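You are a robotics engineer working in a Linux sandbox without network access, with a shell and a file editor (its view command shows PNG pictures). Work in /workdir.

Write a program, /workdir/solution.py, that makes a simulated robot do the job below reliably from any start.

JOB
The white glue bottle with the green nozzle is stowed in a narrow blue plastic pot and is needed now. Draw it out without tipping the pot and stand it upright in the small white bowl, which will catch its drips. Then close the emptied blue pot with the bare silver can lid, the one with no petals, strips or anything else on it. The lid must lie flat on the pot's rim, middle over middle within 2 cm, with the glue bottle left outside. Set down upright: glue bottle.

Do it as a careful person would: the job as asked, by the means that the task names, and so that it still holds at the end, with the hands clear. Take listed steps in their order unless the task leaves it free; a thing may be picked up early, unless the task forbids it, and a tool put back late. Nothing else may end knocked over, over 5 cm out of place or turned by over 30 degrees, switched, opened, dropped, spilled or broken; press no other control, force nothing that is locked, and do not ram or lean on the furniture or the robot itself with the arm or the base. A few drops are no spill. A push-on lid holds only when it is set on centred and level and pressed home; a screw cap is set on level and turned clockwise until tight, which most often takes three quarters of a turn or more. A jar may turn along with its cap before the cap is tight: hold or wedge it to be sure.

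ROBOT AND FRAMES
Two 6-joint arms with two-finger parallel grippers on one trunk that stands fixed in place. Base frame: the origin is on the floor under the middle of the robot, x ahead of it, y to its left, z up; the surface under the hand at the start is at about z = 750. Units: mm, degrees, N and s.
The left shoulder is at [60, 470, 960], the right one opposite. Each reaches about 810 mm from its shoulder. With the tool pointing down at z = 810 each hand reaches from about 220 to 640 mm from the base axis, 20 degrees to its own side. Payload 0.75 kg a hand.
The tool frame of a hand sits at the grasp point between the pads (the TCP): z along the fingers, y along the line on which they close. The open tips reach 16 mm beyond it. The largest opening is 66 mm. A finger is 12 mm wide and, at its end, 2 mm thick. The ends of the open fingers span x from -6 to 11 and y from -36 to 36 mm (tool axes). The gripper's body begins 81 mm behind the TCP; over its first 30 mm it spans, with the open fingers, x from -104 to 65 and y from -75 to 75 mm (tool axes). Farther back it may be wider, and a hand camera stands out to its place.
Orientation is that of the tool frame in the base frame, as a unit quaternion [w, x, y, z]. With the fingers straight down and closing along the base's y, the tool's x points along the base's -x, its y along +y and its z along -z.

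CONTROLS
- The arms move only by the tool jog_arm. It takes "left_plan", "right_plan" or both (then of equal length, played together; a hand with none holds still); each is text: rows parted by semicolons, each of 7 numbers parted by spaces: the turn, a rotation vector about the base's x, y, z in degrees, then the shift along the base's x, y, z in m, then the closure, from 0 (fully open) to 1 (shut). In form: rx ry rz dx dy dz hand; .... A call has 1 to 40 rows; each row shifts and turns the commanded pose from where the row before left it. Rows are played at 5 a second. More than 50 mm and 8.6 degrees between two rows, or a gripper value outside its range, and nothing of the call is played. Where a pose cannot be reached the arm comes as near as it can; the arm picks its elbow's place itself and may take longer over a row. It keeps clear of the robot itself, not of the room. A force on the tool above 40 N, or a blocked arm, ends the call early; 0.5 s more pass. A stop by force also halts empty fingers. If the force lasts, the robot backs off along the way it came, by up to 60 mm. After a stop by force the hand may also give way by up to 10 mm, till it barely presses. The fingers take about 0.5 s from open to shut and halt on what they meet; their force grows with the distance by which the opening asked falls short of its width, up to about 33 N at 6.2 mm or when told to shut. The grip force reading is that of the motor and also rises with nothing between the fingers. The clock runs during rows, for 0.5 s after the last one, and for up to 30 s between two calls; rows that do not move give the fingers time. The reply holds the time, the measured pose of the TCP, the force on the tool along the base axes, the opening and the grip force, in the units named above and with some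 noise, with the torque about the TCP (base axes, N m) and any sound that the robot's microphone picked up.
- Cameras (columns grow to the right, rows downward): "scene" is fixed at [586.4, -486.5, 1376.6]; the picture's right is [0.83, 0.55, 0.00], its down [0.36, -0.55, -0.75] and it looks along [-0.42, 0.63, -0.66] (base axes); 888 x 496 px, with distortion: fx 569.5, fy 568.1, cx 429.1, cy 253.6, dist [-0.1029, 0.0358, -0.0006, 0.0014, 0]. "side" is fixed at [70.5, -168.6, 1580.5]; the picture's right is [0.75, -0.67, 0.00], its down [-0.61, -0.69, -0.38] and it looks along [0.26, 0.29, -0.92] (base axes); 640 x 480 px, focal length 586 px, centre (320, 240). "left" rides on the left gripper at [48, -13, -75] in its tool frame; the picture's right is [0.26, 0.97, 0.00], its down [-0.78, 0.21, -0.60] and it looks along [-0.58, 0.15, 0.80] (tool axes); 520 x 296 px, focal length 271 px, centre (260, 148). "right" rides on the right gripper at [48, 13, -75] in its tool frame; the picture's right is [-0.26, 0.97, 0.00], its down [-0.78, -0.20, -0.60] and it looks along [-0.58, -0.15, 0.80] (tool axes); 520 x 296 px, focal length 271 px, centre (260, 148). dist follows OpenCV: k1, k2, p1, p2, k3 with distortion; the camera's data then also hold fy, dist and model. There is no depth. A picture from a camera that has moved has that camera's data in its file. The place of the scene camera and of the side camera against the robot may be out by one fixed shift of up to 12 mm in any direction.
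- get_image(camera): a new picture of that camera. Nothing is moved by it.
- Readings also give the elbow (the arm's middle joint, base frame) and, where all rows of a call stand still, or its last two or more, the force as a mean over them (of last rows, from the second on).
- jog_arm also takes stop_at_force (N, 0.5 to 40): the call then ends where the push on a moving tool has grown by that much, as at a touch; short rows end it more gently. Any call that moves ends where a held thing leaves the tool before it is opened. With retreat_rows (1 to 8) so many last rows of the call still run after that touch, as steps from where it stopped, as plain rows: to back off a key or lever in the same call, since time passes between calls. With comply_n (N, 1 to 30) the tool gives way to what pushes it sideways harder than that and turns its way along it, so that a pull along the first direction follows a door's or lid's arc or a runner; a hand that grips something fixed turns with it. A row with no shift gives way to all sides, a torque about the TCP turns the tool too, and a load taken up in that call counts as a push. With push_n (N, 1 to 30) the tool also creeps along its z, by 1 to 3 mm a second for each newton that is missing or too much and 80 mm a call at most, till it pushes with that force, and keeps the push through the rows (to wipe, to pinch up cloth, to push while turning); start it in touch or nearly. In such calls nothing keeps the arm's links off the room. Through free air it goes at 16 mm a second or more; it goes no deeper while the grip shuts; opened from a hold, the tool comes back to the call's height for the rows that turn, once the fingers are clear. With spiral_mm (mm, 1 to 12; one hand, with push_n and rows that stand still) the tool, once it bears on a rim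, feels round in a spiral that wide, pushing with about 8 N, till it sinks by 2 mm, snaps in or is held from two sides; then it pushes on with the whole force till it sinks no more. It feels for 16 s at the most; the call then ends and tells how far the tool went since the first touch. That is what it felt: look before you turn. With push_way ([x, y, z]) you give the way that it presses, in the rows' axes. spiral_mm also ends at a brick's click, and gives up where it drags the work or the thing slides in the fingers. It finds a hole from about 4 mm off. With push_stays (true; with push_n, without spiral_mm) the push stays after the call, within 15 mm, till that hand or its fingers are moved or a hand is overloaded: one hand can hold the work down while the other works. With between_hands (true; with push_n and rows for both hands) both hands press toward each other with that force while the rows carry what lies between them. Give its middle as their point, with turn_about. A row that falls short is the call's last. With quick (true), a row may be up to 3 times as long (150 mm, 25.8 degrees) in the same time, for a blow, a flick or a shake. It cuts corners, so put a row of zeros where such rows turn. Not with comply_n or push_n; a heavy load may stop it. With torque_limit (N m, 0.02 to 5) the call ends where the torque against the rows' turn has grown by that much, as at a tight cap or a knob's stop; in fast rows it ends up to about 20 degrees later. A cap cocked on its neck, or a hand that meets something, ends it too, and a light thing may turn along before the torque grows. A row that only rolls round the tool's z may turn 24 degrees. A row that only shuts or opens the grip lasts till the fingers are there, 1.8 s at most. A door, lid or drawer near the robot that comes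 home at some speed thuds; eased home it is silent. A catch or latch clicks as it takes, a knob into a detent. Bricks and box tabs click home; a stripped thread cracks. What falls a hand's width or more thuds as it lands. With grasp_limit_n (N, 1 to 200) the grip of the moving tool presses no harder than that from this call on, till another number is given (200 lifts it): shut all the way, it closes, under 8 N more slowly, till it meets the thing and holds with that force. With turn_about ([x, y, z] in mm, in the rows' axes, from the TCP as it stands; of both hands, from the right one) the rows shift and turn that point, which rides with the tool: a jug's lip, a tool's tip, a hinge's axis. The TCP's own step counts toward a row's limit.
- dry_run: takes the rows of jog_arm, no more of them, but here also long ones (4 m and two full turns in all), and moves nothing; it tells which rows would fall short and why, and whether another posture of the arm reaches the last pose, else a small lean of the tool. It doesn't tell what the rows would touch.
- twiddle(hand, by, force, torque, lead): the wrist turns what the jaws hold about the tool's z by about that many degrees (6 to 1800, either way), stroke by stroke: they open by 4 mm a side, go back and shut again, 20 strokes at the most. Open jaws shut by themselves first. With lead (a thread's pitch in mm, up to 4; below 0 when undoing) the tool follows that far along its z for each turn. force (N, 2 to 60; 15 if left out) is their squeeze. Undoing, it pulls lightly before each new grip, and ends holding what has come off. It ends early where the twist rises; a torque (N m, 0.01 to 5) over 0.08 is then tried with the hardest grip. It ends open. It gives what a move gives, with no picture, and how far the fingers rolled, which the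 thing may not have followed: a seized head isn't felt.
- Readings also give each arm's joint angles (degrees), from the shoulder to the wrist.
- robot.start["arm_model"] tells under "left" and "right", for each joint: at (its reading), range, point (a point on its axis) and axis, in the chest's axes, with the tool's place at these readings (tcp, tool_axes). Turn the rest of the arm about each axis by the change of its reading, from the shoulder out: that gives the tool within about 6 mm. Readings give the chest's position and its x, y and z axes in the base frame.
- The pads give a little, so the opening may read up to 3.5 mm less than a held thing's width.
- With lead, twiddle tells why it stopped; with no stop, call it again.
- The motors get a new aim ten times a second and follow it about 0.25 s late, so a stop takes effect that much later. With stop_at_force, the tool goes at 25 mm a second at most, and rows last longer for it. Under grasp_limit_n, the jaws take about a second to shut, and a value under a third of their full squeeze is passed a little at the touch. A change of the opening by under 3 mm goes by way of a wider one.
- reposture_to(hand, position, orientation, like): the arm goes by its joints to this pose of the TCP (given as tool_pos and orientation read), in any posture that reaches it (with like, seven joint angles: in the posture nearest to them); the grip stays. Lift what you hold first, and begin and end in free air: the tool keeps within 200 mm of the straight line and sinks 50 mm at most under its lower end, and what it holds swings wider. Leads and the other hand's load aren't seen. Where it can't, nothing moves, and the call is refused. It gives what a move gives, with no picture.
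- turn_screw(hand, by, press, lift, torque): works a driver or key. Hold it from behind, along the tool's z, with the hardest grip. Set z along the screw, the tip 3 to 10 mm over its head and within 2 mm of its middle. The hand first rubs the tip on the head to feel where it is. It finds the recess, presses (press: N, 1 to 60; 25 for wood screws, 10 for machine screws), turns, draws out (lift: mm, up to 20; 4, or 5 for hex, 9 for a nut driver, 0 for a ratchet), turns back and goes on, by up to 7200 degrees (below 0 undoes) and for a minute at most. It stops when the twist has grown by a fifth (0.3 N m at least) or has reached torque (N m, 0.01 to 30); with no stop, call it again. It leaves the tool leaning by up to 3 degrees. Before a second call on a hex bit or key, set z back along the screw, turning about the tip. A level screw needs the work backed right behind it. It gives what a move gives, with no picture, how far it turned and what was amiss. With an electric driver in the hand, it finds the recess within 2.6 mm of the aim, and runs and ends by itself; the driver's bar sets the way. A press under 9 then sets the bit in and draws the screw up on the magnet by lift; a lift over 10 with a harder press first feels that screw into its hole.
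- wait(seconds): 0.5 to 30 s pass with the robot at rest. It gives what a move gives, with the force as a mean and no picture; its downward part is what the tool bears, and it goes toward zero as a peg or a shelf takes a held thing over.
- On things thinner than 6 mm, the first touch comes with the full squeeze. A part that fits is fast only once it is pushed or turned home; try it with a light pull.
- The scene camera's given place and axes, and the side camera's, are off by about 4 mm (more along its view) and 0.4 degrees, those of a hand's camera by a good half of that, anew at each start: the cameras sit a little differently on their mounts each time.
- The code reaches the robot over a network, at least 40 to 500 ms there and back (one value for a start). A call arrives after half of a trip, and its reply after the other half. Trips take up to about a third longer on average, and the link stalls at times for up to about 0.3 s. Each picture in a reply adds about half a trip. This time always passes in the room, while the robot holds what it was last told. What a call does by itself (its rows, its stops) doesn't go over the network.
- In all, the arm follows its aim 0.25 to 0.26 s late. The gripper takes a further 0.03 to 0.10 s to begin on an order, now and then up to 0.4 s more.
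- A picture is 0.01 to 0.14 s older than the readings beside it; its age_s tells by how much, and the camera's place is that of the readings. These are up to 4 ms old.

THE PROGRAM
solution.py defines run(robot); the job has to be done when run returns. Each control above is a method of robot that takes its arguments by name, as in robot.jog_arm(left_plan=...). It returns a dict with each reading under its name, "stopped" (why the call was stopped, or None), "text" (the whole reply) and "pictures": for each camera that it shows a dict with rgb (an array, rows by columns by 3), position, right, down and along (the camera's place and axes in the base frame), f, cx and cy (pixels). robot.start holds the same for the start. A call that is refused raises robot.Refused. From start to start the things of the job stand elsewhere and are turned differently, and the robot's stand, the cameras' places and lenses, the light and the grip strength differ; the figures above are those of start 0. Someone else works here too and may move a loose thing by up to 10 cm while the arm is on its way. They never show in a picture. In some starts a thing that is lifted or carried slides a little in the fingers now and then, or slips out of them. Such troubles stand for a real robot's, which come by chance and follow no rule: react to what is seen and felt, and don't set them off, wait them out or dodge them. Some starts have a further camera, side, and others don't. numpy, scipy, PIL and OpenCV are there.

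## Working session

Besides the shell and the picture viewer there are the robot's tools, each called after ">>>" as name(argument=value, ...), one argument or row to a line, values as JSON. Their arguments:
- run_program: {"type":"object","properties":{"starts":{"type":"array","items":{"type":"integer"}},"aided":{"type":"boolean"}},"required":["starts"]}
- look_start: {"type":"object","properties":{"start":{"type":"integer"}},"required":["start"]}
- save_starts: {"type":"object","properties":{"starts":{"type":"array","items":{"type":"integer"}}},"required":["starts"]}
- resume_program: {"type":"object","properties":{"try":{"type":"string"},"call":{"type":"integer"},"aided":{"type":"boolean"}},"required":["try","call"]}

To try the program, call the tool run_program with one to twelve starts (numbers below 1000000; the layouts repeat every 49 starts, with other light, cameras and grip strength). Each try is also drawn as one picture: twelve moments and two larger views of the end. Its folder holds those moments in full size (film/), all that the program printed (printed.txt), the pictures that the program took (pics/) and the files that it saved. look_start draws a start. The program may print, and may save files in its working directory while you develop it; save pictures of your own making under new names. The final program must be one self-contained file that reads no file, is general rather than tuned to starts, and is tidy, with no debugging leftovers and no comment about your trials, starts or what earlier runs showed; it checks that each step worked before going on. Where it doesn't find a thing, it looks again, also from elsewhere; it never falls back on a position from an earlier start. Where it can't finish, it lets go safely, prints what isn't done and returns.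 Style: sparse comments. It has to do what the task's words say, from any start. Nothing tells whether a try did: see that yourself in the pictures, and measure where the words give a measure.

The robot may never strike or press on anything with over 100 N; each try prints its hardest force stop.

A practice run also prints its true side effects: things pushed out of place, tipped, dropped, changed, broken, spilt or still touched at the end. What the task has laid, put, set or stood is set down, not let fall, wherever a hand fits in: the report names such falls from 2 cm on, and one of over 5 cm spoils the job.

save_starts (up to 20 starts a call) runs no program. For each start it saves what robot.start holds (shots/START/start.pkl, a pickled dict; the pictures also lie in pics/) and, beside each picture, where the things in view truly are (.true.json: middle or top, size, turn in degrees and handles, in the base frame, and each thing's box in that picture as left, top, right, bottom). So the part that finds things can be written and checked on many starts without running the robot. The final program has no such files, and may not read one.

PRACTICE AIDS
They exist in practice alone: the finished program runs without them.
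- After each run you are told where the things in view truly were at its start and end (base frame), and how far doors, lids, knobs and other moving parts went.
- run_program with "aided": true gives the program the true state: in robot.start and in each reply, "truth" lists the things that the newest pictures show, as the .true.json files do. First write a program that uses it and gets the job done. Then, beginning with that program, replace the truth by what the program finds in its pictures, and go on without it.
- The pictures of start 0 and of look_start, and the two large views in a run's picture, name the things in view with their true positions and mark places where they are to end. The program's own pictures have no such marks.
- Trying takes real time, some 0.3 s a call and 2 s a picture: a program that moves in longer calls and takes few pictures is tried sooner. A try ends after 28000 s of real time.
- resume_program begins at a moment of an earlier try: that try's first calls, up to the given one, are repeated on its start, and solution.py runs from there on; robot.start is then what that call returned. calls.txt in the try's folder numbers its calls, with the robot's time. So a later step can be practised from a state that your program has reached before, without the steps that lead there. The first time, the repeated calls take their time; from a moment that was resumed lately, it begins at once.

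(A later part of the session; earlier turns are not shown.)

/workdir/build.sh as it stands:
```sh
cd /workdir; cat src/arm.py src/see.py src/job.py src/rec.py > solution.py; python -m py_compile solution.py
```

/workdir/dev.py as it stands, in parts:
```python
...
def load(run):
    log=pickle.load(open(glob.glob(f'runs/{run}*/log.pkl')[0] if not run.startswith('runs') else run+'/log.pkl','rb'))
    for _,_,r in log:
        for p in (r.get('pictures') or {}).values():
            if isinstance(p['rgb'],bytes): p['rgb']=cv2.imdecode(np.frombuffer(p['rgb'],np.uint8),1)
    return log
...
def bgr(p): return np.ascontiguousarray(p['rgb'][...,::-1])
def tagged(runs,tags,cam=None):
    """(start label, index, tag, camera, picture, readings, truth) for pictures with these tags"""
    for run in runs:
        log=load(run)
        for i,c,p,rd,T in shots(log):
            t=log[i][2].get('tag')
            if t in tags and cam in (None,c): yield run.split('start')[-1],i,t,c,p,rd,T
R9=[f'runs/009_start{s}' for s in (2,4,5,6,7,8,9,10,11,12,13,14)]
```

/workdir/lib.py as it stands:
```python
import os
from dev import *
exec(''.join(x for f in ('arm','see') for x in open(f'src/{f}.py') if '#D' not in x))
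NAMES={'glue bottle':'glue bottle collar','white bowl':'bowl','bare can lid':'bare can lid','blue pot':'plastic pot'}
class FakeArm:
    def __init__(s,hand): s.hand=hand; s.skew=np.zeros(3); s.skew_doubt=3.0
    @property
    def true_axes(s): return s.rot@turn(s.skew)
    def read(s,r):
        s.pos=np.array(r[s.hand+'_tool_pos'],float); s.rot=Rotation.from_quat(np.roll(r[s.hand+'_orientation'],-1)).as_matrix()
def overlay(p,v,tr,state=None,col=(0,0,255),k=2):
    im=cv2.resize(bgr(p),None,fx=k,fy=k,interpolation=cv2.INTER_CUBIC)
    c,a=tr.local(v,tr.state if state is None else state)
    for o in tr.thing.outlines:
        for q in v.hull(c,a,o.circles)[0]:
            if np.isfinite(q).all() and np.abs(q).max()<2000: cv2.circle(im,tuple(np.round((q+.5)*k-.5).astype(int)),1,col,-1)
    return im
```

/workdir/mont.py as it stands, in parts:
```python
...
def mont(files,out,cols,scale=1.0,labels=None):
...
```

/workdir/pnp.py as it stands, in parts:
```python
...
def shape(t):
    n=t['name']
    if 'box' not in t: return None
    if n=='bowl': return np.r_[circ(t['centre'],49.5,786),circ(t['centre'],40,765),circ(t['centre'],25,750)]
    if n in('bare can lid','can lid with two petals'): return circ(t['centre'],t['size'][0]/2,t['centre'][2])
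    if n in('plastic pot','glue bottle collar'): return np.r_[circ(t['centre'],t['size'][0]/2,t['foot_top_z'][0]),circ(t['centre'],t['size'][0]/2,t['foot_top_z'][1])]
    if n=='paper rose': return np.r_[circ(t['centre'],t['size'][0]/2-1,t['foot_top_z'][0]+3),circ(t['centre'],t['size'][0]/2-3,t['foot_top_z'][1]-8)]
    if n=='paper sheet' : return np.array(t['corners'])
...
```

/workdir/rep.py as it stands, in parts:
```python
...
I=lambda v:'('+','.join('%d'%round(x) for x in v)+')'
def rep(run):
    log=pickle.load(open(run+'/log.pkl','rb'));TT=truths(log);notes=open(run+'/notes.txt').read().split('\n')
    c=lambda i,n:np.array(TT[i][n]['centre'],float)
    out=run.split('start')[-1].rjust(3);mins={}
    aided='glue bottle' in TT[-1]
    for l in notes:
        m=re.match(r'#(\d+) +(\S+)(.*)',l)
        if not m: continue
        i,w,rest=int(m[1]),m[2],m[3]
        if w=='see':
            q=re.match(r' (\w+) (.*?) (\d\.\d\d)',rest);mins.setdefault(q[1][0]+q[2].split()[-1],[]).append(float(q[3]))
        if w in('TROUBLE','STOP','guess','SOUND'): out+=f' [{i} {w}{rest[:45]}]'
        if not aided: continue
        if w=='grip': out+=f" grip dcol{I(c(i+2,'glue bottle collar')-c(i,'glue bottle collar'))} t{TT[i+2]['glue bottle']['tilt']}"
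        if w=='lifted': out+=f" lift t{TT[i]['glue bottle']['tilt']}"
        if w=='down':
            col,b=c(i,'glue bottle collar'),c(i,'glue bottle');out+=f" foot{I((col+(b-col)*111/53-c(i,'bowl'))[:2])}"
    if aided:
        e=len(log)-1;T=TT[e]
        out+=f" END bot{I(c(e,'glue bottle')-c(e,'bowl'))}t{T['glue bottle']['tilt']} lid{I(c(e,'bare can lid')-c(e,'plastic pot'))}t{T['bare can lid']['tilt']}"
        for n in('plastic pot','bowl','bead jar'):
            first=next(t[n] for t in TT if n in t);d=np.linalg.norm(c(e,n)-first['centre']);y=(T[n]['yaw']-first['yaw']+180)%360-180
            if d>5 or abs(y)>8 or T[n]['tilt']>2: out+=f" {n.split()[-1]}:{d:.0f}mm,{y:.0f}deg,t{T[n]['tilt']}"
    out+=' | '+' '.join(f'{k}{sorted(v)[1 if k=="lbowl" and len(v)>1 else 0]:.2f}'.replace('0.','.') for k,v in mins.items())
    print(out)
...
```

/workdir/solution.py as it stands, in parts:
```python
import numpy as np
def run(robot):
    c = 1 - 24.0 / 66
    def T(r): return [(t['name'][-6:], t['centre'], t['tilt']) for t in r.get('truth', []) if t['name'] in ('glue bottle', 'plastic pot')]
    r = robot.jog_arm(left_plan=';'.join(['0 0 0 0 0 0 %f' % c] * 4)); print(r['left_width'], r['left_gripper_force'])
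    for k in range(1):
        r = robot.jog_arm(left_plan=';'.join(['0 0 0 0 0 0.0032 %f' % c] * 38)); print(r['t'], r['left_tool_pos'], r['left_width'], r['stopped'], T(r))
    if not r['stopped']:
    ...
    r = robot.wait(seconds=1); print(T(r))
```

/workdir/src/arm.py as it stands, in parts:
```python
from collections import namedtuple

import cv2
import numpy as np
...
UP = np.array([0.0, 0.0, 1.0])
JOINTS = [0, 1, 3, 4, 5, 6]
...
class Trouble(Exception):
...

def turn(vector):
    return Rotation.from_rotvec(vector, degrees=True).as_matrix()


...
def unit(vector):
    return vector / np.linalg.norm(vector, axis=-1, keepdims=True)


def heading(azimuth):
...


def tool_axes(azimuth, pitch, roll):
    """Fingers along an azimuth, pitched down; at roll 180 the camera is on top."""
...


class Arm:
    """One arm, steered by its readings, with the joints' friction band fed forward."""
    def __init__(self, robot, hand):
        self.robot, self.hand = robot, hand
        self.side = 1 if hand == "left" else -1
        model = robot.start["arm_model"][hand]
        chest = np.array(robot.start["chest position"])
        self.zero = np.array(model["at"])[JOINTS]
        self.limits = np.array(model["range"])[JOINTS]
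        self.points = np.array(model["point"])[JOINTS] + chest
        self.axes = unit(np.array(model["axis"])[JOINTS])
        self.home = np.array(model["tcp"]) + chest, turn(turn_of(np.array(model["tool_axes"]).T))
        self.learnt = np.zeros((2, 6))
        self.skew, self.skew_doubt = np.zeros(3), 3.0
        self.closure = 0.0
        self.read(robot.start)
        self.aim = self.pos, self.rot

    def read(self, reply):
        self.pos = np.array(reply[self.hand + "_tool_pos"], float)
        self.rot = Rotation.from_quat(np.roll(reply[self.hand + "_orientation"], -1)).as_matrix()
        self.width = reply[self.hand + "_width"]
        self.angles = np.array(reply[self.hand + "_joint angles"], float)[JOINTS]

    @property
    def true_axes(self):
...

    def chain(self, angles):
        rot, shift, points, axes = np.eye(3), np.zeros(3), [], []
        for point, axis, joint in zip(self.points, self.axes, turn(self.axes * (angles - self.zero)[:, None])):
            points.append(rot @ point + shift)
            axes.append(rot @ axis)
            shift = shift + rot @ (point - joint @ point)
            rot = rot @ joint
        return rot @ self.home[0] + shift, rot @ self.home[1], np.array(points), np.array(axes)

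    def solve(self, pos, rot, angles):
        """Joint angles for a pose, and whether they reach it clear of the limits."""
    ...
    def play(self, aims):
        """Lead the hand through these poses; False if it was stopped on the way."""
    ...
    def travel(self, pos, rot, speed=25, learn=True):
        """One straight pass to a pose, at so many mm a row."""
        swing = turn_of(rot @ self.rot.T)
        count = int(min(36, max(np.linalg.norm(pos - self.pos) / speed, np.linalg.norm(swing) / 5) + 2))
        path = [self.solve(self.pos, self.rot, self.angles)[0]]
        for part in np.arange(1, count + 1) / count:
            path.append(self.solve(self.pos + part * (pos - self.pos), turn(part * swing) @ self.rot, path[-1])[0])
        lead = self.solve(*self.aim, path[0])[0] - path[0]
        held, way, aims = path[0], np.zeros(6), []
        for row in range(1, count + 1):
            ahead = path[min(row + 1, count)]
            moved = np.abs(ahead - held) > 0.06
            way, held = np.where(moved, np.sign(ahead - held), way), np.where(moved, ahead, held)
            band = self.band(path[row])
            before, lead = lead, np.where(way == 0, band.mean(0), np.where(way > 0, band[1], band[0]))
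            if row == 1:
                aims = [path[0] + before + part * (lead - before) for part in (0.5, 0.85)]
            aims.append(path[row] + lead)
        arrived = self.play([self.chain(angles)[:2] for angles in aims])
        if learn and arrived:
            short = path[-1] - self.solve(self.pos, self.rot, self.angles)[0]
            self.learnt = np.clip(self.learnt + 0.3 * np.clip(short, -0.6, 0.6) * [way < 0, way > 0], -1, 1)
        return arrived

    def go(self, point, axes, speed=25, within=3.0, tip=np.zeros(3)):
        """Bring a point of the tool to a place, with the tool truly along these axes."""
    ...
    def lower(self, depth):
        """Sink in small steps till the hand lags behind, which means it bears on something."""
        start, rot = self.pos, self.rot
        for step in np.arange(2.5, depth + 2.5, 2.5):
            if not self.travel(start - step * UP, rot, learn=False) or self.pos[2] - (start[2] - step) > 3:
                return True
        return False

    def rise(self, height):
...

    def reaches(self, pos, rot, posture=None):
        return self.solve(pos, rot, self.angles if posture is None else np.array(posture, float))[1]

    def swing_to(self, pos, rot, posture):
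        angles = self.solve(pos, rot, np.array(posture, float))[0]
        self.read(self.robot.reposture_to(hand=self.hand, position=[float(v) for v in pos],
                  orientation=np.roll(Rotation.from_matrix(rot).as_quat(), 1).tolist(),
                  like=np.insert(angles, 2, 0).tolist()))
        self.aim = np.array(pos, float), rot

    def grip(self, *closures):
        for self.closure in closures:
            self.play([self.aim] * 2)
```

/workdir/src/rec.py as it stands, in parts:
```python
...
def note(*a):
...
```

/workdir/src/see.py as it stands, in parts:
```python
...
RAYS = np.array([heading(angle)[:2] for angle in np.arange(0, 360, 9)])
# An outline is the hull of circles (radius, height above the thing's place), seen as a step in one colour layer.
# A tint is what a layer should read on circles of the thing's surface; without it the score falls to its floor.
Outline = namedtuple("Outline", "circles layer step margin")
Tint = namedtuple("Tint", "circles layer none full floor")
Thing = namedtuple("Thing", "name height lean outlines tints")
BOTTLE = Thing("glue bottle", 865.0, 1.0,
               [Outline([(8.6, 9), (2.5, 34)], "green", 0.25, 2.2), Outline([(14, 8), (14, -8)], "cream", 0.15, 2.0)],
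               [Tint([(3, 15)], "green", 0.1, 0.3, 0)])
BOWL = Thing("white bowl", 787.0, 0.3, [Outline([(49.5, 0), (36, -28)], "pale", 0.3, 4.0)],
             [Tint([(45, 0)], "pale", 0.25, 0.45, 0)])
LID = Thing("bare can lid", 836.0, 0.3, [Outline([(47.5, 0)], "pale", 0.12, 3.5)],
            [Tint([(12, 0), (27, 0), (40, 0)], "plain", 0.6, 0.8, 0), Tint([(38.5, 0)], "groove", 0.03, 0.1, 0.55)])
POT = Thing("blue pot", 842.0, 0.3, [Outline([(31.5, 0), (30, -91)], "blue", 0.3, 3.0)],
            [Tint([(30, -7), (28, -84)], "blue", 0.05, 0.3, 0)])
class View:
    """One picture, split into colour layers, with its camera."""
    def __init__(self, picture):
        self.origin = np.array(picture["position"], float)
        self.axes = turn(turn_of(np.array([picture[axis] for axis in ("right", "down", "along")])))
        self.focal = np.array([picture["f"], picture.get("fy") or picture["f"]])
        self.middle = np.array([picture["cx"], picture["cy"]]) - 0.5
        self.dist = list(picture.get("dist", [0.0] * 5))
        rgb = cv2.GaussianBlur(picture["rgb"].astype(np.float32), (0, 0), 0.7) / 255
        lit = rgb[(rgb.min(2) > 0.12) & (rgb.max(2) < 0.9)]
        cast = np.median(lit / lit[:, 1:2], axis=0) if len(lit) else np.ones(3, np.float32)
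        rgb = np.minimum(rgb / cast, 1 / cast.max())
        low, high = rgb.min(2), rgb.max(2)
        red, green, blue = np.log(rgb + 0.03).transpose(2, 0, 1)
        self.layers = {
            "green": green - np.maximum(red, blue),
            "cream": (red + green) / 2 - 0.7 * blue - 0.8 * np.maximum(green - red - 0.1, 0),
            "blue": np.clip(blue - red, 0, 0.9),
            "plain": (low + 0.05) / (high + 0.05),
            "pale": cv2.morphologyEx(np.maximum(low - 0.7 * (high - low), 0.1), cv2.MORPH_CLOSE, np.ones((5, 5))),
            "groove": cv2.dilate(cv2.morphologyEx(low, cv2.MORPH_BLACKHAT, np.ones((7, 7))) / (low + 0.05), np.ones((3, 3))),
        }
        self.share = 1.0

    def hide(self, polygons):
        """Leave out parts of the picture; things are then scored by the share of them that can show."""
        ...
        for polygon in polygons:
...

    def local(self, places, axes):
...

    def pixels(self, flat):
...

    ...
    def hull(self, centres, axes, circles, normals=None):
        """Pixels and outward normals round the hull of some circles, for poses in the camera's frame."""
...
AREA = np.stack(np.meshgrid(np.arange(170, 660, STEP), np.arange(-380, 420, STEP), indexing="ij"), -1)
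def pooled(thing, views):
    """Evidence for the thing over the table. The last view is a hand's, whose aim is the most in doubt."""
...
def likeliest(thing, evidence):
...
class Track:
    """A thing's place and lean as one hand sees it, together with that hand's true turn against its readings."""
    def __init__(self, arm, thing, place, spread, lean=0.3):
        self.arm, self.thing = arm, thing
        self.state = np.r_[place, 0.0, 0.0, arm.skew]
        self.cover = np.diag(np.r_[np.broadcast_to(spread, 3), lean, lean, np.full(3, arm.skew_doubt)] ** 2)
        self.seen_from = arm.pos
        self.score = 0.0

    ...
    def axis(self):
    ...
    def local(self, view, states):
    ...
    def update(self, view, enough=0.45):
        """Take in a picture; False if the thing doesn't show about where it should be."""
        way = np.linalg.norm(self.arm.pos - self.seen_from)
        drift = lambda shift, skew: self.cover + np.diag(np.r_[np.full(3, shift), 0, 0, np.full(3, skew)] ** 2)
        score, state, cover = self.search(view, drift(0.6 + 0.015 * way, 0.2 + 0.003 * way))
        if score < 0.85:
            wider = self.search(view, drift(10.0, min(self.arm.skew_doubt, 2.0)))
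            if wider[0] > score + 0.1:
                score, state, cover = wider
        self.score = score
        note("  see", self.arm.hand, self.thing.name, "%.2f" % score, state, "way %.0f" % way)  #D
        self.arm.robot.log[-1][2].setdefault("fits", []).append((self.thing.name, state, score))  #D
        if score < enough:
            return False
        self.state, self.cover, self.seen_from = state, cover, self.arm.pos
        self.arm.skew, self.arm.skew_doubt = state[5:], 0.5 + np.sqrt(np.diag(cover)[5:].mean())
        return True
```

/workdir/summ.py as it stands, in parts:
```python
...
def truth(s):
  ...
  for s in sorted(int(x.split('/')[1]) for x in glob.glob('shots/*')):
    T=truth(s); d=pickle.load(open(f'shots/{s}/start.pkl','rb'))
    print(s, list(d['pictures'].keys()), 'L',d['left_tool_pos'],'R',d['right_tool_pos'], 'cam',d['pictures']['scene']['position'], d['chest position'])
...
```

```bash
cd /workdir; cat > fits.py <<'E'
"""python fits.py out cols scale run:idx ... overlays the logged fits"""
from lib import *
import sys
TH={t.name:t for t in (BOTTLE,BOWL,LID,POT)}
def fit_im(log,i,k=2):
    rd=next(r for n,_,r in log[i::-1] if 'left_tool_pos' in r);cam=log[i][1]['camera'];p=log[i][2]['pictures'][cam]
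    im=cv2.resize(bgr(p),None,fx=k,fy=k,interpolation=cv2.INTER_CUBIC);lab=''
    for name,state,score in log[i][2].get('fits',[]):
        arm=FakeArm(cam);arm.read(rd);v=View(p);tr=Track(arm,TH[name],state[:3],1);c,a=tr.local(v,state)
        for o in tr.thing.outlines:
            for q in v.hull(c,a,o.circles)[0]:
                if np.isfinite(q).all() and np.abs(q).max()<2000: cv2.circle(im,tuple(np.round((q+.5)*k-.5).astype(int)),2,(0,0,255),-1)
        lab+=f' {name.split()[-1]} {score:.2f}'
    return im,lab
if __name__=='__main__':
    ims=[];labs=[];logs={}
    for a in sys.argv[3:]:
        run,idx=a.split(':');log=logs.setdefault(run,None) or load('runs/'+run);logs[run]=log
        for i in idx.split(','):
            im,lab=fit_im(log,int(i));ims.append(im);labs.append(run.split('start')[-1]+'#'+i+lab)
    mont(ims,'v/a.png',int(sys.argv[1]),float(sys.argv[2]),labs)
E
grep -h "see left blue pot\|survey blue" runs/012_start2/notes.txt runs/012_start10/notes.txt | sed 's/  */ /g' | head -8;  grep -h "see left white" runs/012_start5/notes.txt runs/012_start14/notes.txt runs/012_start1/notes.txt| sed 's/  */ /g' | cut -c1-60 | awk 'NR<=5||(NR>=9&&NR<=13)'
```

```text
#6 survey blue pot [470. -16. 842.] 0.17 next 0.12
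#57 see left blue pot 0.71 [429.1 -14.5 842.3 -0. 0. 0.1 -1.4 0.2] way 97
#59 see left blue pot 0.73 [424.3 -11.2 839.8 0. -0. -0.8 -2.1 0.5] way 50
#6 survey blue pot [654. 360. 842.] 0.17 next 0.08
#60 see left blue pot 0.48 [665.6 365.9 831.5 -0. -0. 1.2 3.2 5. ] way 313
#62 see left blue pot 0.43 [666.6 358. 833.1 -0. -0. 0.1 3.3 4.9] way 73
#77 see left blue pot 0.48 [670.9 360.1 826.7 -0. -0. 0.1 4. 5.2] way 56
#79 see left blue pot 0.45 [666.4 356.2 824.5 -0. -0. -0.5 3.2 5.1] way 63
#10 see left white bowl 0.05 [463.4 28.7 785.1 0. 0. -3.5 1.
#29 see left white bowl 0.72 [ 381.9 -170.6 814.8 -0. 0. -0.
#35 see left white bowl 0.86 [390.8 214.5 785.8 0. -0. 1.2 0
#38 see left white bowl 0.57 [388.9 209.3 791.1 -0. 0. 2.1 0
#40 see left white bowl 0.66 [389. 209.4 790.3 -0. 0. 2. 0.9
#35 see left white bowl 0.76 [ 365.5 -177.8 818.3 -0. 0.1 -0
#41 see left white bowl 0.73 [ 371.9 -174.3 803.2 -0. 0. 1.7
#48 see left white bowl 0.79 [ 375.9 -167.5 807.1 0. 0. 2.1 
#52 see left white bowl 0.77 [ 375.9 -167.2 809.7 0. 0. 2.2 
#56 see left white bowl 0.73 [ 376.1 -167.2 810.4 0. 0. 2.1 
```

```bash
cd /workdir; grep -h "see left glue" runs/012_start2/notes.txt | sed 's/  */ /g' | head -6; python fits.py 3 0.5 012_start2:57,59,85 012_start14:35 012_start10:60 011_start6:6; python - <<'E'
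from lib import *
class R: start=pickle.load(open('shots/0/start.pkl','rb'))
a=Arm(R,'left');print(a.limits.tolist())
for x in (200,260,340,420,500,580):
    line=''
    for y in (-200,-100,0,100,200,300,370):
        b=np.degrees(np.arctan2(y-470,x-60));ok=[d for d in range(-30,61,5) if all(a.solve(np.array([x,y,z*1.]),tool_axes(b+d,55,180),np.array([46,30,60,-14,53,-150.]))[1] for z in (860,990))]
        line+=' %9s'%(f'{ok[0]}..{ok[-1]}' if ok else '-')
    print(x,line)
E
```

```text
#9 see left glue bottle 0.54 [463.1 -28.8 872.1 0.5 -0.4 -2.4 -2. -1.8] way 0
#12 see left glue bottle 0.73 [462.8 -26.3 869.6 0.6 -0.4 -2. -2.3 -1.2] way 118
#16 see left glue bottle 0.73 [461.5 -24.3 867.6 0.8 -0.3 -1.6 -3. -0.9] way 57
#18 see left glue bottle 0.78 [460.7 -24. 867.6 0.8 -0.1 -1.6 -3.3 -0.9] way 34
#22 see left glue bottle 0.80 [460.7 -23.7 868.6 1.1 -0.1 -2.1 -3.1 -1.2] way 22
#52 see left glue bottle 0.54 [233.3 -14.9 877.5 0.6 -0.1 -2.6 -2.9 -1.5] way 0
[[-175.0, 175.0], [-104.0, 70.0], [2.0, 178.0], [-175.0, 175.0], [-105.0, 126.0], [-175.0, 175.0]]
200     10..15     5..60     5..60     5..60     5..60     5..60     5..60
260          -     5..60     5..60     5..60     5..60     5..60     5..60
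340          -    10..50     5..60     5..60     5..60     5..60     5..60
420          -    10..25     5..60     5..60     5..60     5..60     5..60
500          -         -    10..45     5..60     5..60     5..60     5..60
580          -         -         -    10..50     5..60     5..60     5..60
```

View /workdir/v/a.png

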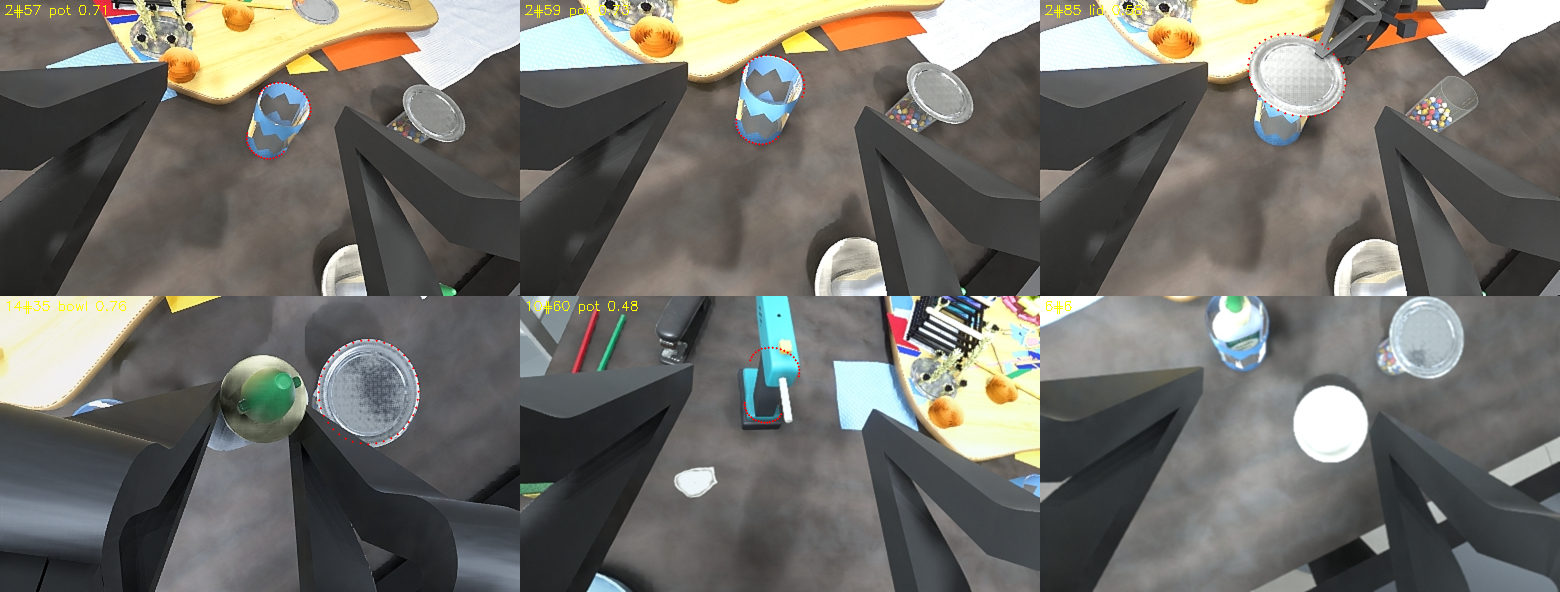

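```bash
cd /workdir; python - <<'E'
from lib import *
L=load('runs/012_start1')
class R: start=L[0][2]
a=Arm(R,'right');rd=[r for n,k,r in L if 'right_tool_pos' in r][-1];a.read(rd)
print(a.pos,a.angles,rd['left_tool_pos'],a.limits[3:].tolist())
def dip(q0,pos,rot,seed):
    q1,ok=a.solve(pos,rot,np.array(seed,float));P=np.array([a.chain(q0+t*(q1-q0))[0] for t in np.linspace(0,1,21)])
    d=unit(P[-1]-P[0]);off=np.linalg.norm(np.cross(P-P[0],d),axis=1).max()
    print(q1,ok,'dip',round(min(P[0,2],P[-1,2])-P[:,2].min()),'off',round(off))
ax=tool_axes(75,5,90)
for g in ([430,-160,836],[380,-210,836],[430,-110,836]):
    spot=np.array(g)-104*heading(75)+70*heading(165)+97*UP
    for seed in ([10,33,125,-80,-79,100],[10,33,125,100,79,-80]): dip(a.angles,spot,ax,seed)
print('pot, both postures')
for g in ([520,90,843],[520,-10,843],[470,-10,843],[600,60,843],[400,-60,843]):
  for seed in ([10,33,125,-80,-79,100],[10,33,125,100,79,-80]):
    print(g,[az for az in range(20,141,10) if a.solve(np.array(g)-50*heading(az),tool_axes(az,3,90),np.array(seed,float))[1]])
for s,i,t,c,p,rd,T in tagged(R9[:5],['watch'],'scene'):
    v=View(p);rgb=p['rgb'].astype(float)
    def col(x):
        cc=v.local(np.array(x,float),UP)[0];q=v.pixels(cc[:2]/cc[2]);return rgb[int(q[1])-8:int(q[1])+9,int(q[0])-12:int(q[0])+13].reshape(-1,3)
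    k=col([*T['plastic pot']['centre'][:2],830]);k=k[np.argsort(k[:,0]/k[:,2])[:60]].mean(0);print(s,'pot',k)
E
```

```text
[ 327.2 -382.8 1060.3] [ 17.5 -15.6 106.6   0.8  87.8  -2.5] [305.9, 124.6, 985.9] [[-175.0, 175.0], [-105.0, 126.0], [-175.0, 175.0]]
[  9.   14.5 147.3 -68.6 -77.9 106.9] True dip 15 off 186
[  9.   14.5 147.3 111.4  77.9 -73.1] True dip 0 off 72
[ -4.8  10.5 157.7 -81.1 -83.  101.7] True dip 34 off 202
[ -4.8  10.5 157.7  98.9  83.  -78.3] True dip 0 off 45
[ 20.9  15.6 144.6 -57.3 -73.8 106.5] True dip 11 off 172
[ 20.9  15.6 144.6 122.8  73.8 -73.5] True dip 0 off 80
pot, both postures
[520, 90, 843] [20, 30, 40, 50, 60, 70, 80]
[520, 90, 843] [60, 70, 80]
[520, -10, 843] [20, 30, 40, 50, 60, 70, 80, 90, 100]
[520, -10, 843] [50, 60, 70, 80, 90, 100]
[470, -10, 843] [20, 30, 40, 50, 60, 70, 80, 90, 100, 110]
[470, -10, 843] [60, 70, 80, 90, 100, 110]
[600, 60, 843] [20, 30, 40, 50, 60, 70]
[600, 60, 843] [50, 60, 70]
[400, -60, 843] [20, 30, 40, 50, 60, 70, 80, 90, 100, 110, 120, 130]
[400, -60, 843] [60, 70, 80, 90, 100, 110, 120, 130]
2 pot [ 74.2  91.  107.9]
4 pot [ 76.5  98.7 125.3]
5 pot [ 88.2 138.1 183.5]
6 pot [ 73.5 113.5 153.7]
7 pot [66.  70.5 72.2]
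```

```bash
cd /workdir; python - <<'E'
def sub(f,pairs):
    s=open(f).read()
    for a,b in pairs:
        assert s.count(a)==1,(f,a,s.count(a))
        s=s.replace(a,b)
    open(f,'w').write(s)
open('ed.py','w').write('''def sub(f,pairs):
    s=open(f).read()
    for a,b in pairs:
        assert s.count(a)==1,(f,a,s.count(a))
        s=s.replace(a,b)
    open(f,'w').write(s)
def between(f,a,b,new):
    s=open(f).read();assert s.count(a)==1,(a,s.count(a));i=s.index(a);j=s.index(b,i) if b else len(s)
    open(f,'w').write(s[:i]+new+s[j:])
''')
from ed import *
sub('src/arm.py',[
("        arrived = self.play([self.chain(angles)[:2] for angles in aims])\n","        arrived = self.play([self.chain(angles)[:2] for angles in aims + aims[-1:] * 2])\n"),
("self.pos[2] - (start[2] - step) > 3:","self.pos[2] - (start[2] - step) > 4:"),
("""        self.angles = np.array(reply[self.hand + "_joint angles"], float)[JOINTS]
""","""        self.angles = np.array(reply[self.hand + "_joint angles"], float)[JOINTS]
"""),
("""        self.skew, self.skew_doubt = np.zeros(3), 3.0
""","""        self.skew, self.skew_doubt, self.skew_posture = np.zeros(3), 3.0, self.zero
"""),
("""    def chain(self""","""    def skew_drift(self, posture):
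        \"\"\"By how many degrees the hand's true turn may have changed against its readings since a posture.\"\"\"
        return min(0.2 + 0.04 * np.abs(self.angles - posture).max(), 3.0)

    def chain(self"""),
])
sub('src/see.py',[
('''"blue": np.clip(blue - red, 0, 0.9),''','''"blue": np.clip(blue - red, 0, 0.9) * (blue - green > 0.2 * (blue - red)),'''),
("865.0, 1.0,","865.0, 0.3,"),
('''[Tint([(45, 0)], "pale", 0.25, 0.45, 0)])''','''[Tint([(45, 0)], "pale", 0.25, 0.45, 0), Tint([(39, -5)], "groove", 0.12, 0.05, 0.5)])'''),
("""        self.cover = np.diag(np.r_[np.broadcast_to(spread, 3), lean, lean, np.full(3, arm.skew_doubt)] ** 2)
        self.seen_from = arm.pos
""","""        self.doubt = min(np.hypot(arm.skew_doubt, arm.skew_drift(arm.skew_posture)), 3.0)
        self.cover = np.diag(np.r_[np.broadcast_to(spread, 3), lean, lean, np.full(3, self.doubt)] ** 2)
        self.seen_from, self.posture = arm.pos, arm.angles
"""),
("drift(0.6 + 0.015 * way, 0.2 + 0.003 * way)","drift(0.6 + 0.015 * way, self.arm.skew_drift(self.posture))"),
("drift(10.0, min(self.arm.skew_doubt, 2.0))","drift(10.0, min(self.doubt, 2.0))"),
("""        self.state, self.cover, self.seen_from = state, cover, self.arm.pos
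        self.arm.skew, self.arm.skew_doubt = state[5:], 0.5 + np.sqrt(np.diag(cover)[5:].mean())
""","""        self.state, self.cover, self.seen_from, self.posture = state, cover, self.arm.pos, self.arm.angles
        self.arm.skew, self.arm.skew_posture = state[5:], self.posture
        self.arm.skew_doubt = 0.5 + np.sqrt(np.diag(cover)[5:].mean())
"""),
])
sub('lib.py',[("s.skew_doubt=3.0","s.skew_doubt=3.0; s.skew_posture=np.zeros(6)\n    skew_drift=Arm.skew_drift"),("    def read(s,r):\n","    def read(s,r):\n        s.angles=np.array(r[s.hand+'_joint angles'],float)[JOINTS]\n")])
E
cat > t_surv2.py <<'E'
from lib import *
# single-view scores: true vs best false, on scene pictures with the empty pot and on start pictures
from summ import truth
def line(v,T,things):
    out=''
    for th in things:
        m=np.sqrt(np.maximum(v.score(th,*v.local(np.dstack([AREA,np.full(AREA.shape[:2],th.height)]).reshape(-1,3),UP)).reshape(AREA.shape[:2]),0))**2
        near=np.linalg.norm(AREA-np.array(T[NAMES[th.name]]['centre'][:2]),axis=2)
        a,b=m[near<30].max(),m[near>60].max();out+=f' {a:.2f}/{b:.2f}{"*" if b>a*.85 else " "}'.replace('0.','.')
    return out
print('pot bowl lid')
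for s,i,t,c,p,rd,T in tagged(R9,['watch'],'scene'): print(s,line(View(p),T,(POT,BOWL,LID)),end=' |')
print()
for s in range(0,49,3):
    d=pickle.load(open(f'shots/{s}/start.pkl','rb'));T=truth(s)
    print(s,*[line(View(d['pictures'][c]),T,(POT,BOWL,LID))+' |' for c in ('scene','side')])
E
python t_surv2.py
```

```text
pot bowl lid
2  .52/.15  .24/.77* .66/.35  |4  .69/.07  .58/.57* .79/.65  |5  .57/.13  .67/.41  .93/.71  |6  .40/.10  .50/.68* .99/.64  |7  .10/.38* .72/.50  .87/.68  |8  .53/.10  .62/.52  .97/.58  |10  .40/.17  .18/.57* .98/.43  |11  .35/.02  .64/.61* .78/.62  |12  .39/.03  .58/.57* .73/.63* |13  .67/.33  .58/.41  .93/.73  |14  .37/.13  .22/.49* .91/.40  |
0  .39/.16  .73/.60  .97/.70  |  .16/.00  .82/.52  .76/.68* |
3  .38/.15  .80/.36  .97/.62  |  .11/.01  .75/.38  .71/.77* |
6  .23/.11  .74/.66* .99/.72  |  .12/.06  .70/.46  .83/.81* |
9  .40/.06  .83/.55  .88/.55  |  .26/.21  .74/.28  .87/.81* |
12  .23/.02  .86/.51  .78/.66  |  .13/.31* .62/.51  .81/.97* |
15  .40/.17  .75/.78* .61/.68* |  .17/.29* .73/.53  .88/.77* |
18  .40/.04  .92/.68  .97/.62  |  .21/.06  .88/.63  .96/.63  |
21  .40/.09  .87/.47  .81/.61  |  .22/.27* .77/.42  .87/.74  |
24  .55/.08  .89/.56  .89/.59  |  .15/.00  .91/.52  .69/.55  |
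27  .38/.14  .79/.59  1.00/.74  |  .21/.34* .30/.34* .44/.63* |
30  .38/.13  .69/.51  .88/.61  |  .12/.29* .37/.37* .09/.65* |
33  .40/.15  .55/.66* .81/.61  |  .23/.08  .71/.34  .84/.82* |
36  .28/.19  .81/.51  .86/.71  |  .15/.13  .55/.40  .86/.79* |
39  .44/.14  .85/.48  .94/.62  |  .24/.36* .72/.41  .89/.85* |
42  .47/.13  .80/.48  .87/.47  |  .06/.02  .87/.36  .30/.62* |
45  .17/.06  .87/.46  .94/.65  |  .03/.28* .66/.23  .73/.73* |
48  .41/.19  .85/.55  .99/.62  |  .15/.03  .80/.43  .88/.74  |
```

```bash
cd /workdir; cat > src/job.py <<'E'


# Points in the tool frame: the left camera, what it looks at from afar, a held collar, the fingertips, a held lid's middle.
EYE = np.array([48.0, -13.0, -75.0])
SIGHT = EYE + 330 * np.array([-0.57, 0.09, 0.82])
PAD = np.array([2.5, 0.0, 8.0])
TIPS = np.array([3.0, 0.0, 16.0])
HELD_LID = TIPS + [0, 0, 34]
FOOT, BOWL_DEPTH = 111.0, 30.0
COLLAR_GRIP = 1 - 23.5 / 66
STATIONS = [(400, 60, 1040), (310, 230, 1040), (360, -110, 1040), (480, 200, 1040)]
LEVEL_POSTURES = [(10, 33, 125, -80, -79, 100), (10, 33, 125, 100, 79, -80)]
# Pixels of the left camera that the fingers and a held bottle cover.
FINGERS = [[(0, 105), (224, 70), (208, 150), (180, 296), (0, 296)],
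           [(296, 82), (420, 145), (520, 160), (520, 296), (290, 296), (286, 160)],
           (258, 112) + 52 * RAYS]
# The underside of the right hand as it holds the lid, and the lid's edge.
HAND = np.array([(x, y, z) for z in (-81, -111) for x, y in ((-25, -75), (0, -75), (25, -75), (-104, -25), (-65, -25), (65, -25))]
                + [(x, y, z) for z in (-150, -200) for x, y in ((-35, 0), (0, -35), (35, 0))]
                + [(65, -15, -55), (35, -15, -55), (0, -30, 0), (0, -50, -40)]
                + [HELD_LID + 47.5 * np.array([x, 0, z]) for x, z in RAYS[::3]])


def facing(place, pitch=55):
    """Axes for the left hand at a place, turned a little from its shoulder's bearing to spare the wrist's limit."""
    return tool_axes(np.degrees(np.arctan2(place[1] - 470, place[0] - 60)) + 17, pitch, 180)


def apart(one, other):
    return np.linalg.norm(one[..., :2] - other[..., :2], axis=-1)


def clearance(points, obstacles):
    """The least gap between points and upright cylinders, each given as place, radius and top."""
    return min(np.maximum(apart(points, place) - radius, points[..., 2] - top).min() for place, radius, top in obstacles)


class Job:
    def __init__(self, robot):
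        self.robot = robot
        self.left, self.right = Arm(robot, "left"), Arm(robot, "right")
        self.fixed = [camera for camera in ("scene", "side") if camera in robot.start["pictures"]]
        self.places = {}
        self.foot = None

    @property
    def has_bottle(self):
        return self.left.closure >= COLLAR_GRIP and self.left.width > 25

    @property
    def has_lid(self):
        return self.right.closure == 1 and self.right.width > 0.15

    def look(self, camera):
        view = View(self.robot.get_image(camera=camera)["pictures"][camera])
        if camera == "left" and self.has_bottle:
            view.hide(FINGERS)
        return view

    def approach(self, track, offset, axes, tip, within):
        """Line a point of the tool up with a tracked thing, looking anew after each move."""
        arm = track.arm
        for _ in range(6):
            arm.go(track.place + offset, axes, 12, within / 2 + 0.5, tip)
            if not track.update(self.look(arm.hand), 0.4):
                raise Trouble("the %s was lost from sight" % track.thing.name)
            note("  miss", arm.point(tip) - track.place - offset)  #D
            if np.linalg.norm(arm.point(tip) - track.place - offset) < within:
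                return
        raise Trouble("the hand won't line up with the %s" % track.thing.name)

    def survey(self, station):
        place = np.array(station, float)
        self.left.rise(place[2] - 50)
        self.left.go(place, facing(place), 35, 20)
        return [self.look(camera) for camera in [*self.fixed, "left"]]

    def locate(self, thing, inspect):
        """Look closely where the thing is thought to be, then wherever views of the whole table suggest it."""
        last = self.places.get(thing.name)
        track = None if last is None else inspect(thing, last)
        for station in STATIONS:
            if track:
                break
            evidence = pooled(thing, self.survey(station))
            if last is not None:
                evidence *= np.where(apart(AREA, last) < 140, 1, 0.6)
            if thing is LID:
                evidence[apart(AREA, self.places[BOWL.name]) < 75] = 0
            for _ in range(2):
                if track or evidence.max() < thing.hint:
                    break
                guess = likeliest(thing, evidence)
                note("guess", thing.name, guess, "%.2f" % evidence.max())  #D
                evidence[apart(AREA, guess) < 60] = 0
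                track = inspect(thing, guess)
        if not track:
            raise Lost("the %s can't be found" % thing.name)
        self.places[thing.name] = track.place
        return track

    def inspect_from_above(self, thing, guess):
        arm, spot = self.left, np.r_[guess[:2], 985]
        if self.has_bottle:
            spot += facing(guess) @ [0, -90, 0] - 55 * unit(facing(guess)[:, 2] * [1, 1, 0])
        if not arm.reaches(spot, facing(spot)):
            return None
        arm.rise(spot[2])
        arm.go(spot, facing(spot), 25, 10)
        track = Track(arm, thing, np.r_[guess[:2], thing.height], [20, 20, 15])
        return track if track.update(self.look("left"), thing.proof) and abs(track.place[2] - thing.height) < 25 else None

    def stands_in_bowl(self, bottle):
        bowl = Track(self.left, BOWL, bottle.place - (FOOT - BOWL_DEPTH) * UP, [8, 8, 5])
        found = bowl.update(self.look("left"))
        note("stands", found, bottle.place - bowl.place)  #D
        return found and apart(bottle.place, bowl.place) < 16

    def take_bottle(self, bottle):
        arm, axes = self.left, facing(bottle.place)
        for height, within in ((55, 7), (22, 3), (0, 2)):
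            self.approach(bottle, height * UP, axes, PAD, within)
        self.foot = arm.true_axes.T @ (bottle.place - FOOT * UP - arm.pos)
        self.places[BOTTLE.name] = bottle.place
        note("grip", self.foot)  #D
        arm.grip(0.45, COLLAR_GRIP)
        if not self.has_bottle or arm.width > 31:
            arm.grip(0)
            raise Trouble("the fingers missed the bottle's collar")
        note("gripped", arm.width)  #D
        arm.go(arm.pos + 115 * UP, arm.true_axes, 4, 10)
        note("lifted", arm.width)  #D

    def set_bottle(self, place):
        arm, axes = self.left, facing(place)
        arm.go(np.r_[place[:2], arm.point(self.foot)[2]], axes, 20, 15, self.foot)
        bowl = Track(arm, BOWL, place, [8, 8, 6])
        for height, within in ((22, 6), (-8, 3)):
            self.approach(bowl, height * UP, axes, self.foot, within)
        for _ in range(3):
            touched = arm.lower(40 + arm.point(self.foot)[2] - bowl.place[2] + 10)
            if arm.point(self.foot)[2] < bowl.place[2] - 22:
                break
        else:
            touched = False
        note("down", arm.point(self.foot) - bowl.place)  #D
        if not (touched and self.has_bottle):
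            raise Trouble("the bottle didn't come to rest in the bowl")
        self.places[BOWL.name] = self.places[BOTTLE.name] = bowl.place
        arm.grip(0.5, 0)

    def stand_bottle(self):
        failure = Trouble("the bottle won't stay upright in the bowl")
        self.find_bowl()
        for attempt in range(7):
            try:
                if self.has_bottle:
                    self.locate(BOWL, self.inspect_from_above)
                else:
                    self.left.grip(0)
                    bottle = self.locate(BOTTLE, self.inspect_from_above)
                    if attempt and self.stands_in_bowl(bottle):
                        return
                    self.places.setdefault(POT.name, np.r_[bottle.place[:2], POT.height])
                    self.take_bottle(bottle)
                self.set_bottle(self.places[BOWL.name])
            except Lost:
                raise
            except Trouble as trouble:
                note("TROUBLE", trouble)  #D
                failure = trouble
        raise failure

    def find_bowl(self):
        bowl = self.locate(BOWL, self.inspect_from_above)
        self.approach(bowl, 140 * UP, facing(bowl.place), PAD, 15)
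        self.places[BOWL.name] = bowl.place

    def watch_pot(self, thing, guess):
        """Settle the left hand's camera where it sees the pot and the room above it."""
        arm, axes = self.left, facing(guess, 25)
        if not arm.reaches(guess - axes @ SIGHT, axes):
            return None
        arm.rise(1040)
        pot = None
        for beyond in (50, -50, 0):
            arm.go(pot.place if pot else guess, axes, 25, 8, SIGHT + [0, beyond, beyond])
            pot = pot or Track(arm, thing, guess, [20, 20, 8])
            if not pot.update(self.look("left"), thing.proof):
                return None
        return pot

    def lid_over(self, pot, view, offset, spread):
        """The lid as the watching camera sees it near this offset from the pot's rim."""
        self.left.skew_doubt = 0.05
        lid = Track(self.left, LID, pot.place + offset, spread, 5)
        if not lid.update(view, 0.4):
            raise Trouble("the lid doesn't show at the pot")
        return lid

    def resting_offset(self, pot, lid, height):
        """Where the lid is against the pot if it lies so far above the rim; that spares judging its distance."""
        eye = self.left.point(EYE)
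        return eye + (lid.place - eye) * (pot.place[2] + height - eye[2]) / (lid.place[2] - eye[2]) - pot.place

    def inspect_lid(self, thing, guess):
        arm, axes = self.right, tool_axes(75, 15, 90)
        spot = guess - 130 * heading(75) + 70 * heading(165) + 150 * UP
        arm.rise(spot[2])
        if arm.true_axes[2, 1] > 0.8 and arm.reaches(spot, axes):
            arm.go(spot, axes, 25, 10)
        elif not arm.swing_to(spot, axes, LEVEL_POSTURES):
            return None
        lid = Track(arm, thing, guess, [20, 20, 15])
        return lid if lid.update(self.look("right"), thing.proof) and abs(lid.place[2] - thing.height) < 28 else None

    def take_lid(self, lid):
        """Pinch the lid's overhanging edge, a little high, so that it is lifted rather than pressed down."""
        arm, axes = self.right, tool_axes(75, 5, 90)
        grasp = 7 * UP - (HELD_LID - TIPS)[2] * heading(75)
        arm.grip(0.5)
        for back, aside, up, within in ((55, 50, 60, 12), (35, 30, 18, 5), (26, 0, 0, 3)):
            self.approach(lid, grasp - back * heading(75) + aside * heading(165) + up * UP, axes, TIPS, within)
        self.places[LID.name] = lid.place
        arm.go(lid.place + grasp, axes, 6, 2, TIPS)
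        note("pinch", arm.point(TIPS) - lid.place - grasp)  #D
        arm.grip(0.8, 1, 1)
        if not self.has_lid:
            arm.grip(0.5)
            arm.go(lid.place + grasp - 30 * heading(75), axes, 10, 5, TIPS)
            raise Trouble("the fingers missed the lid")
        note("pinched", arm.width)  #D

    def plan_carry(self, start, goal):
        """An azimuth, pitch and carrying height that keep lid and hand clear of the jar, the bowl and the bottle."""
        jar, bowl = self.places[LID.name], self.places[BOWL.name]
        obstacles = [(jar, 28, LID.height), (bowl, 50, BOWL.height), (bowl, 28, BOTTLE.height), (bowl, 12, BOTTLE.height + 40)]
        options = []
        for azimuth, pitch, height in product(range(20, 135, 10), (4, 10), (100, 160)):
            axes = tool_axes(azimuth, pitch, 90)
            if all(self.right.reaches(goal + up * UP - tool_axes(azimuth + 5, pitch, 90) @ HELD_LID, tool_axes(azimuth + 5, pitch, 90))
                   for up in (0, height)):
                poses = [(goal, axes), (goal - 30 * heading(azimuth), axes)]
                poses += [(start + part * (goal - start) + height * UP, tool_axes(75 + part * (azimuth - 75), pitch, 90))
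                          for part in np.linspace(0, 1, 10)]
                gap = clearance(np.array([middle + (HAND - HELD_LID) @ rot.T for middle, rot in poses]), obstacles)
                options.append((min(gap, 35) - 0.1 * abs(azimuth - 80) - 0.8 * pitch - 0.1 * height, gap, azimuth, pitch, height))
        if not options:
            raise Trouble("the pot is out of the right hand's reach")
        note("plan", np.array(max(options)))  #D
        return max(options)[2:]

    def set_lid(self, pot):
        arm = self.right
        start, goal = (np.r_[place[:2], POT.height] for place in (arm.point(HELD_LID), pot.place))
        azimuth, pitch, height = self.plan_carry(start, goal)
        axes, wanted = tool_axes(azimuth, pitch, 90), -7 * heading(azimuth)
        level = (self.places[LID.name][2] - LID.height) * UP
        arm.go(start + level + height * UP, arm.true_axes, 8, 10, HELD_LID)
        for up in sorted({height, 100}, reverse=True):
            arm.go(goal + level + wanted + up * UP, axes, 15, 10, HELD_LID)
        view = self.look("left")
        if not pot.update(view, 0.35):
            raise Trouble("the pot is no longer where it was")
        offset = self.lid_over(pot, view, wanted + 100 * UP, [20, 20, 10]).place - pot.place
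        note("  offset", offset)  #D
        for up, within in ((100, 15), (45, 8), (22, 4)):
            for _ in range(5):
                if apart(offset, wanted) < within and offset[2] < up + 20 - (up < 100) * 12:
                    break
                before = arm.pos
                arm.go(arm.pos + wanted + up * UP - offset, axes, 10, 2)
                offset = self.lid_over(pot, self.look("left"), offset + arm.pos - before, [4, 4, 4]).place - pot.place
                note("  offset", offset)  #D
        for _ in range(4):
            before = arm.pos
            if not arm.lower(50) or not self.has_lid:
                raise Trouble("the lid didn't come to rest on the pot")
            lid = self.lid_over(pot, self.look("left"), offset + arm.pos - before, [4, 4, 4])
            offset = lid.place - pot.place
            miss = (wanted - self.resting_offset(pot, lid, 1 + 0.4 * pitch)) * [1, 1, 0]
            note("liddown", offset, miss)  #D
            if np.linalg.norm(miss) < 6 and miss @ heading(azimuth) > -3:
                break
            before = arm.pos
            arm.go(arm.pos + 12 * UP, axes, 10, 4)
            arm.go(before + miss + 12 * UP, axes, 10, 1.5)
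            offset = offset + arm.pos - before
        arm.grip(0.8, 0.5)
        arm.go(arm.pos - 32 * heading(azimuth), arm.true_axes, 8, 5)
        arm.rise(arm.pos[2] + 130)

    def check_lid(self, pot):
        lid = self.lid_over(pot, self.look("left"), np.zeros(3), [8, 8, 6])
        offset = self.resting_offset(pot, lid, 1)
        note("closes", offset, lid.place - pot.place, lid.axis * 57)  #D
        if np.linalg.norm(offset) > 16 or abs(lid.place[2] - pot.place[2]) > 22 or lid.axis[2] < np.cos(np.radians(9)):
            raise Trouble("the lid doesn't lie flat on the middle of the pot")

    def close_pot(self):
        for attempt in range(4):
            try:
                if self.has_lid:
                    self.right.rise(LID.height + 120)
                    self.right.go(self.places[LID.name] + 120 * UP, tool_axes(75, 5, 90), 15, 15, HELD_LID)
                    pot = self.locate(POT, self.watch_pot)
                else:
                    lid = self.locate(LID, self.inspect_lid)
                    pot = self.locate(POT, self.watch_pot)
                    self.take_lid(lid)
                self.set_lid(pot)
                return self.check_lid(pot)
            except Lost:
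                raise
            except Trouble as trouble:
                note("TROUBLE", trouble)  #D
                failure = trouble
        raise failure

    def get_ready(self):
        self.right.go(np.array([330.0, -380, 1050]), tool_axes(20, 90, 0), 40, 20)
        place = np.array(STATIONS[0], float)
        if not self.left.swing_to(place, facing(place), [(46, 30, 60, -14, 53, -150)]):
            raise Trouble("the left arm can't turn its camera to the table")
        views = self.survey(STATIONS[0])
        for thing in (BOTTLE, BOWL):
            evidence = pooled(thing, views)
            if evidence.max() > thing.hint:
                self.places[thing.name] = likeliest(thing, evidence)
            note("survey", thing.name, self.places.get(thing.name), "%.2f" % evidence.max())  #D

    def work(self):
        self.get_ready()
        self.stand_bottle()
        self.close_pot()


def run(robot):
    job = Job(robot)
    try:
        job.work()
    except (Trouble, robot.Refused) as trouble:
        print("Not done:", trouble)
E
python - <<'E'
from ed import *
sub('src/arm.py',[("from collections import namedtuple\n","from collections import namedtuple\nfrom itertools import product\n"),
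("def turn(vector)","class Lost(Trouble):\n    pass\n\n\ndef turn(vector)"),
("    def skew_drift","    def point(self, tip):\n        return self.pos + self.true_axes @ tip\n\n    def skew_drift"),
("""    def reaches(self, pos, rot, posture=None):
        return self.solve(pos, rot, self.angles if posture is None else np.array(posture, float))[1]
""","""    def reaches(self, pos, rot):
        return self.solve(pos, rot, self.angles)[1]
""")])
between('src/arm.py',"    def swing_to","    def grip",'''    def swing_to(self, pos, rot, postures):
        """Go by the joints to a pose, in the first of these postures that the arm can get to."""
        for posture in postures:
            angles, reached = self.solve(pos, rot, np.array(posture, float))
            if not reached:
                continue
            try:
                self.read(self.robot.reposture_to(hand=self.hand, position=pos.tolist(), like=np.insert(angles, 2, 0).tolist(),
                                                  orientation=np.roll(Rotation.from_matrix(rot).as_quat(), 1).tolist()))
            except self.robot.Refused:
                continue
            self.aim = pos, rot
            return True
        return False

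''')
sub('src/see.py',[('"name height lean outlines tints")','"name height hint proof outlines tints")'),
("865.0, 0.3,","865.0, 0.12, 0.45,"),("787.0, 0.3,","787.0, 0.25, 0.6,"),("836.0, 0.3,","836.0, 0.3, 0.55,"),("842.0, 0.3,","842.0, 0.08, 0.42,"),
("# A tint is","# A thing is looked at closely where the pooled evidence reaches its hint, and believed where it scores its proof.\n# A tint is")])
E
python - <<'E'
from ed import *
sub('/workdir/rep.py',[("""        if w in('TROUBLE','STOP','guess','SOUND'): out+=f' [{i} {w}{rest[:45]}]'
""","""        if w in('TROUBLE','STOP','guess') and out.count('[')<7 and not(w=='guess' and 'lid' in rest and 'lid' not in seen and not seen.add('lid')):
            rest=rest.replace('stopped in ','').replace('the ','').replace(' hand','');out+=f' [{i}{rest[:40]}]'
"""),("mins={}\n","mins={};seen=set()\n"),
("""        if w=='grip': out+=f" grip dcol{I(c(i+2,'glue bottle collar')-c(i,'glue bottle collar'))} t{TT[i+2]['glue bottle']['tilt']}"
        if w=='lifted': out+=f" lift t{TT[i]['glue bottle']['tilt']}"
""","""        if w=='lifted': out+=f" t{TT[i]['glue bottle']['tilt']}"
        if w=='liddown': out+=f" ld{I((c(i,'bare can lid')-c(i,'plastic pot'))[:2])}"
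        if w=='plan': out+=' plan'+I([float(x) for x in rest.strip(' []').split()][1:])
""")])
E
sh build.sh
```

```text
(no output)
```

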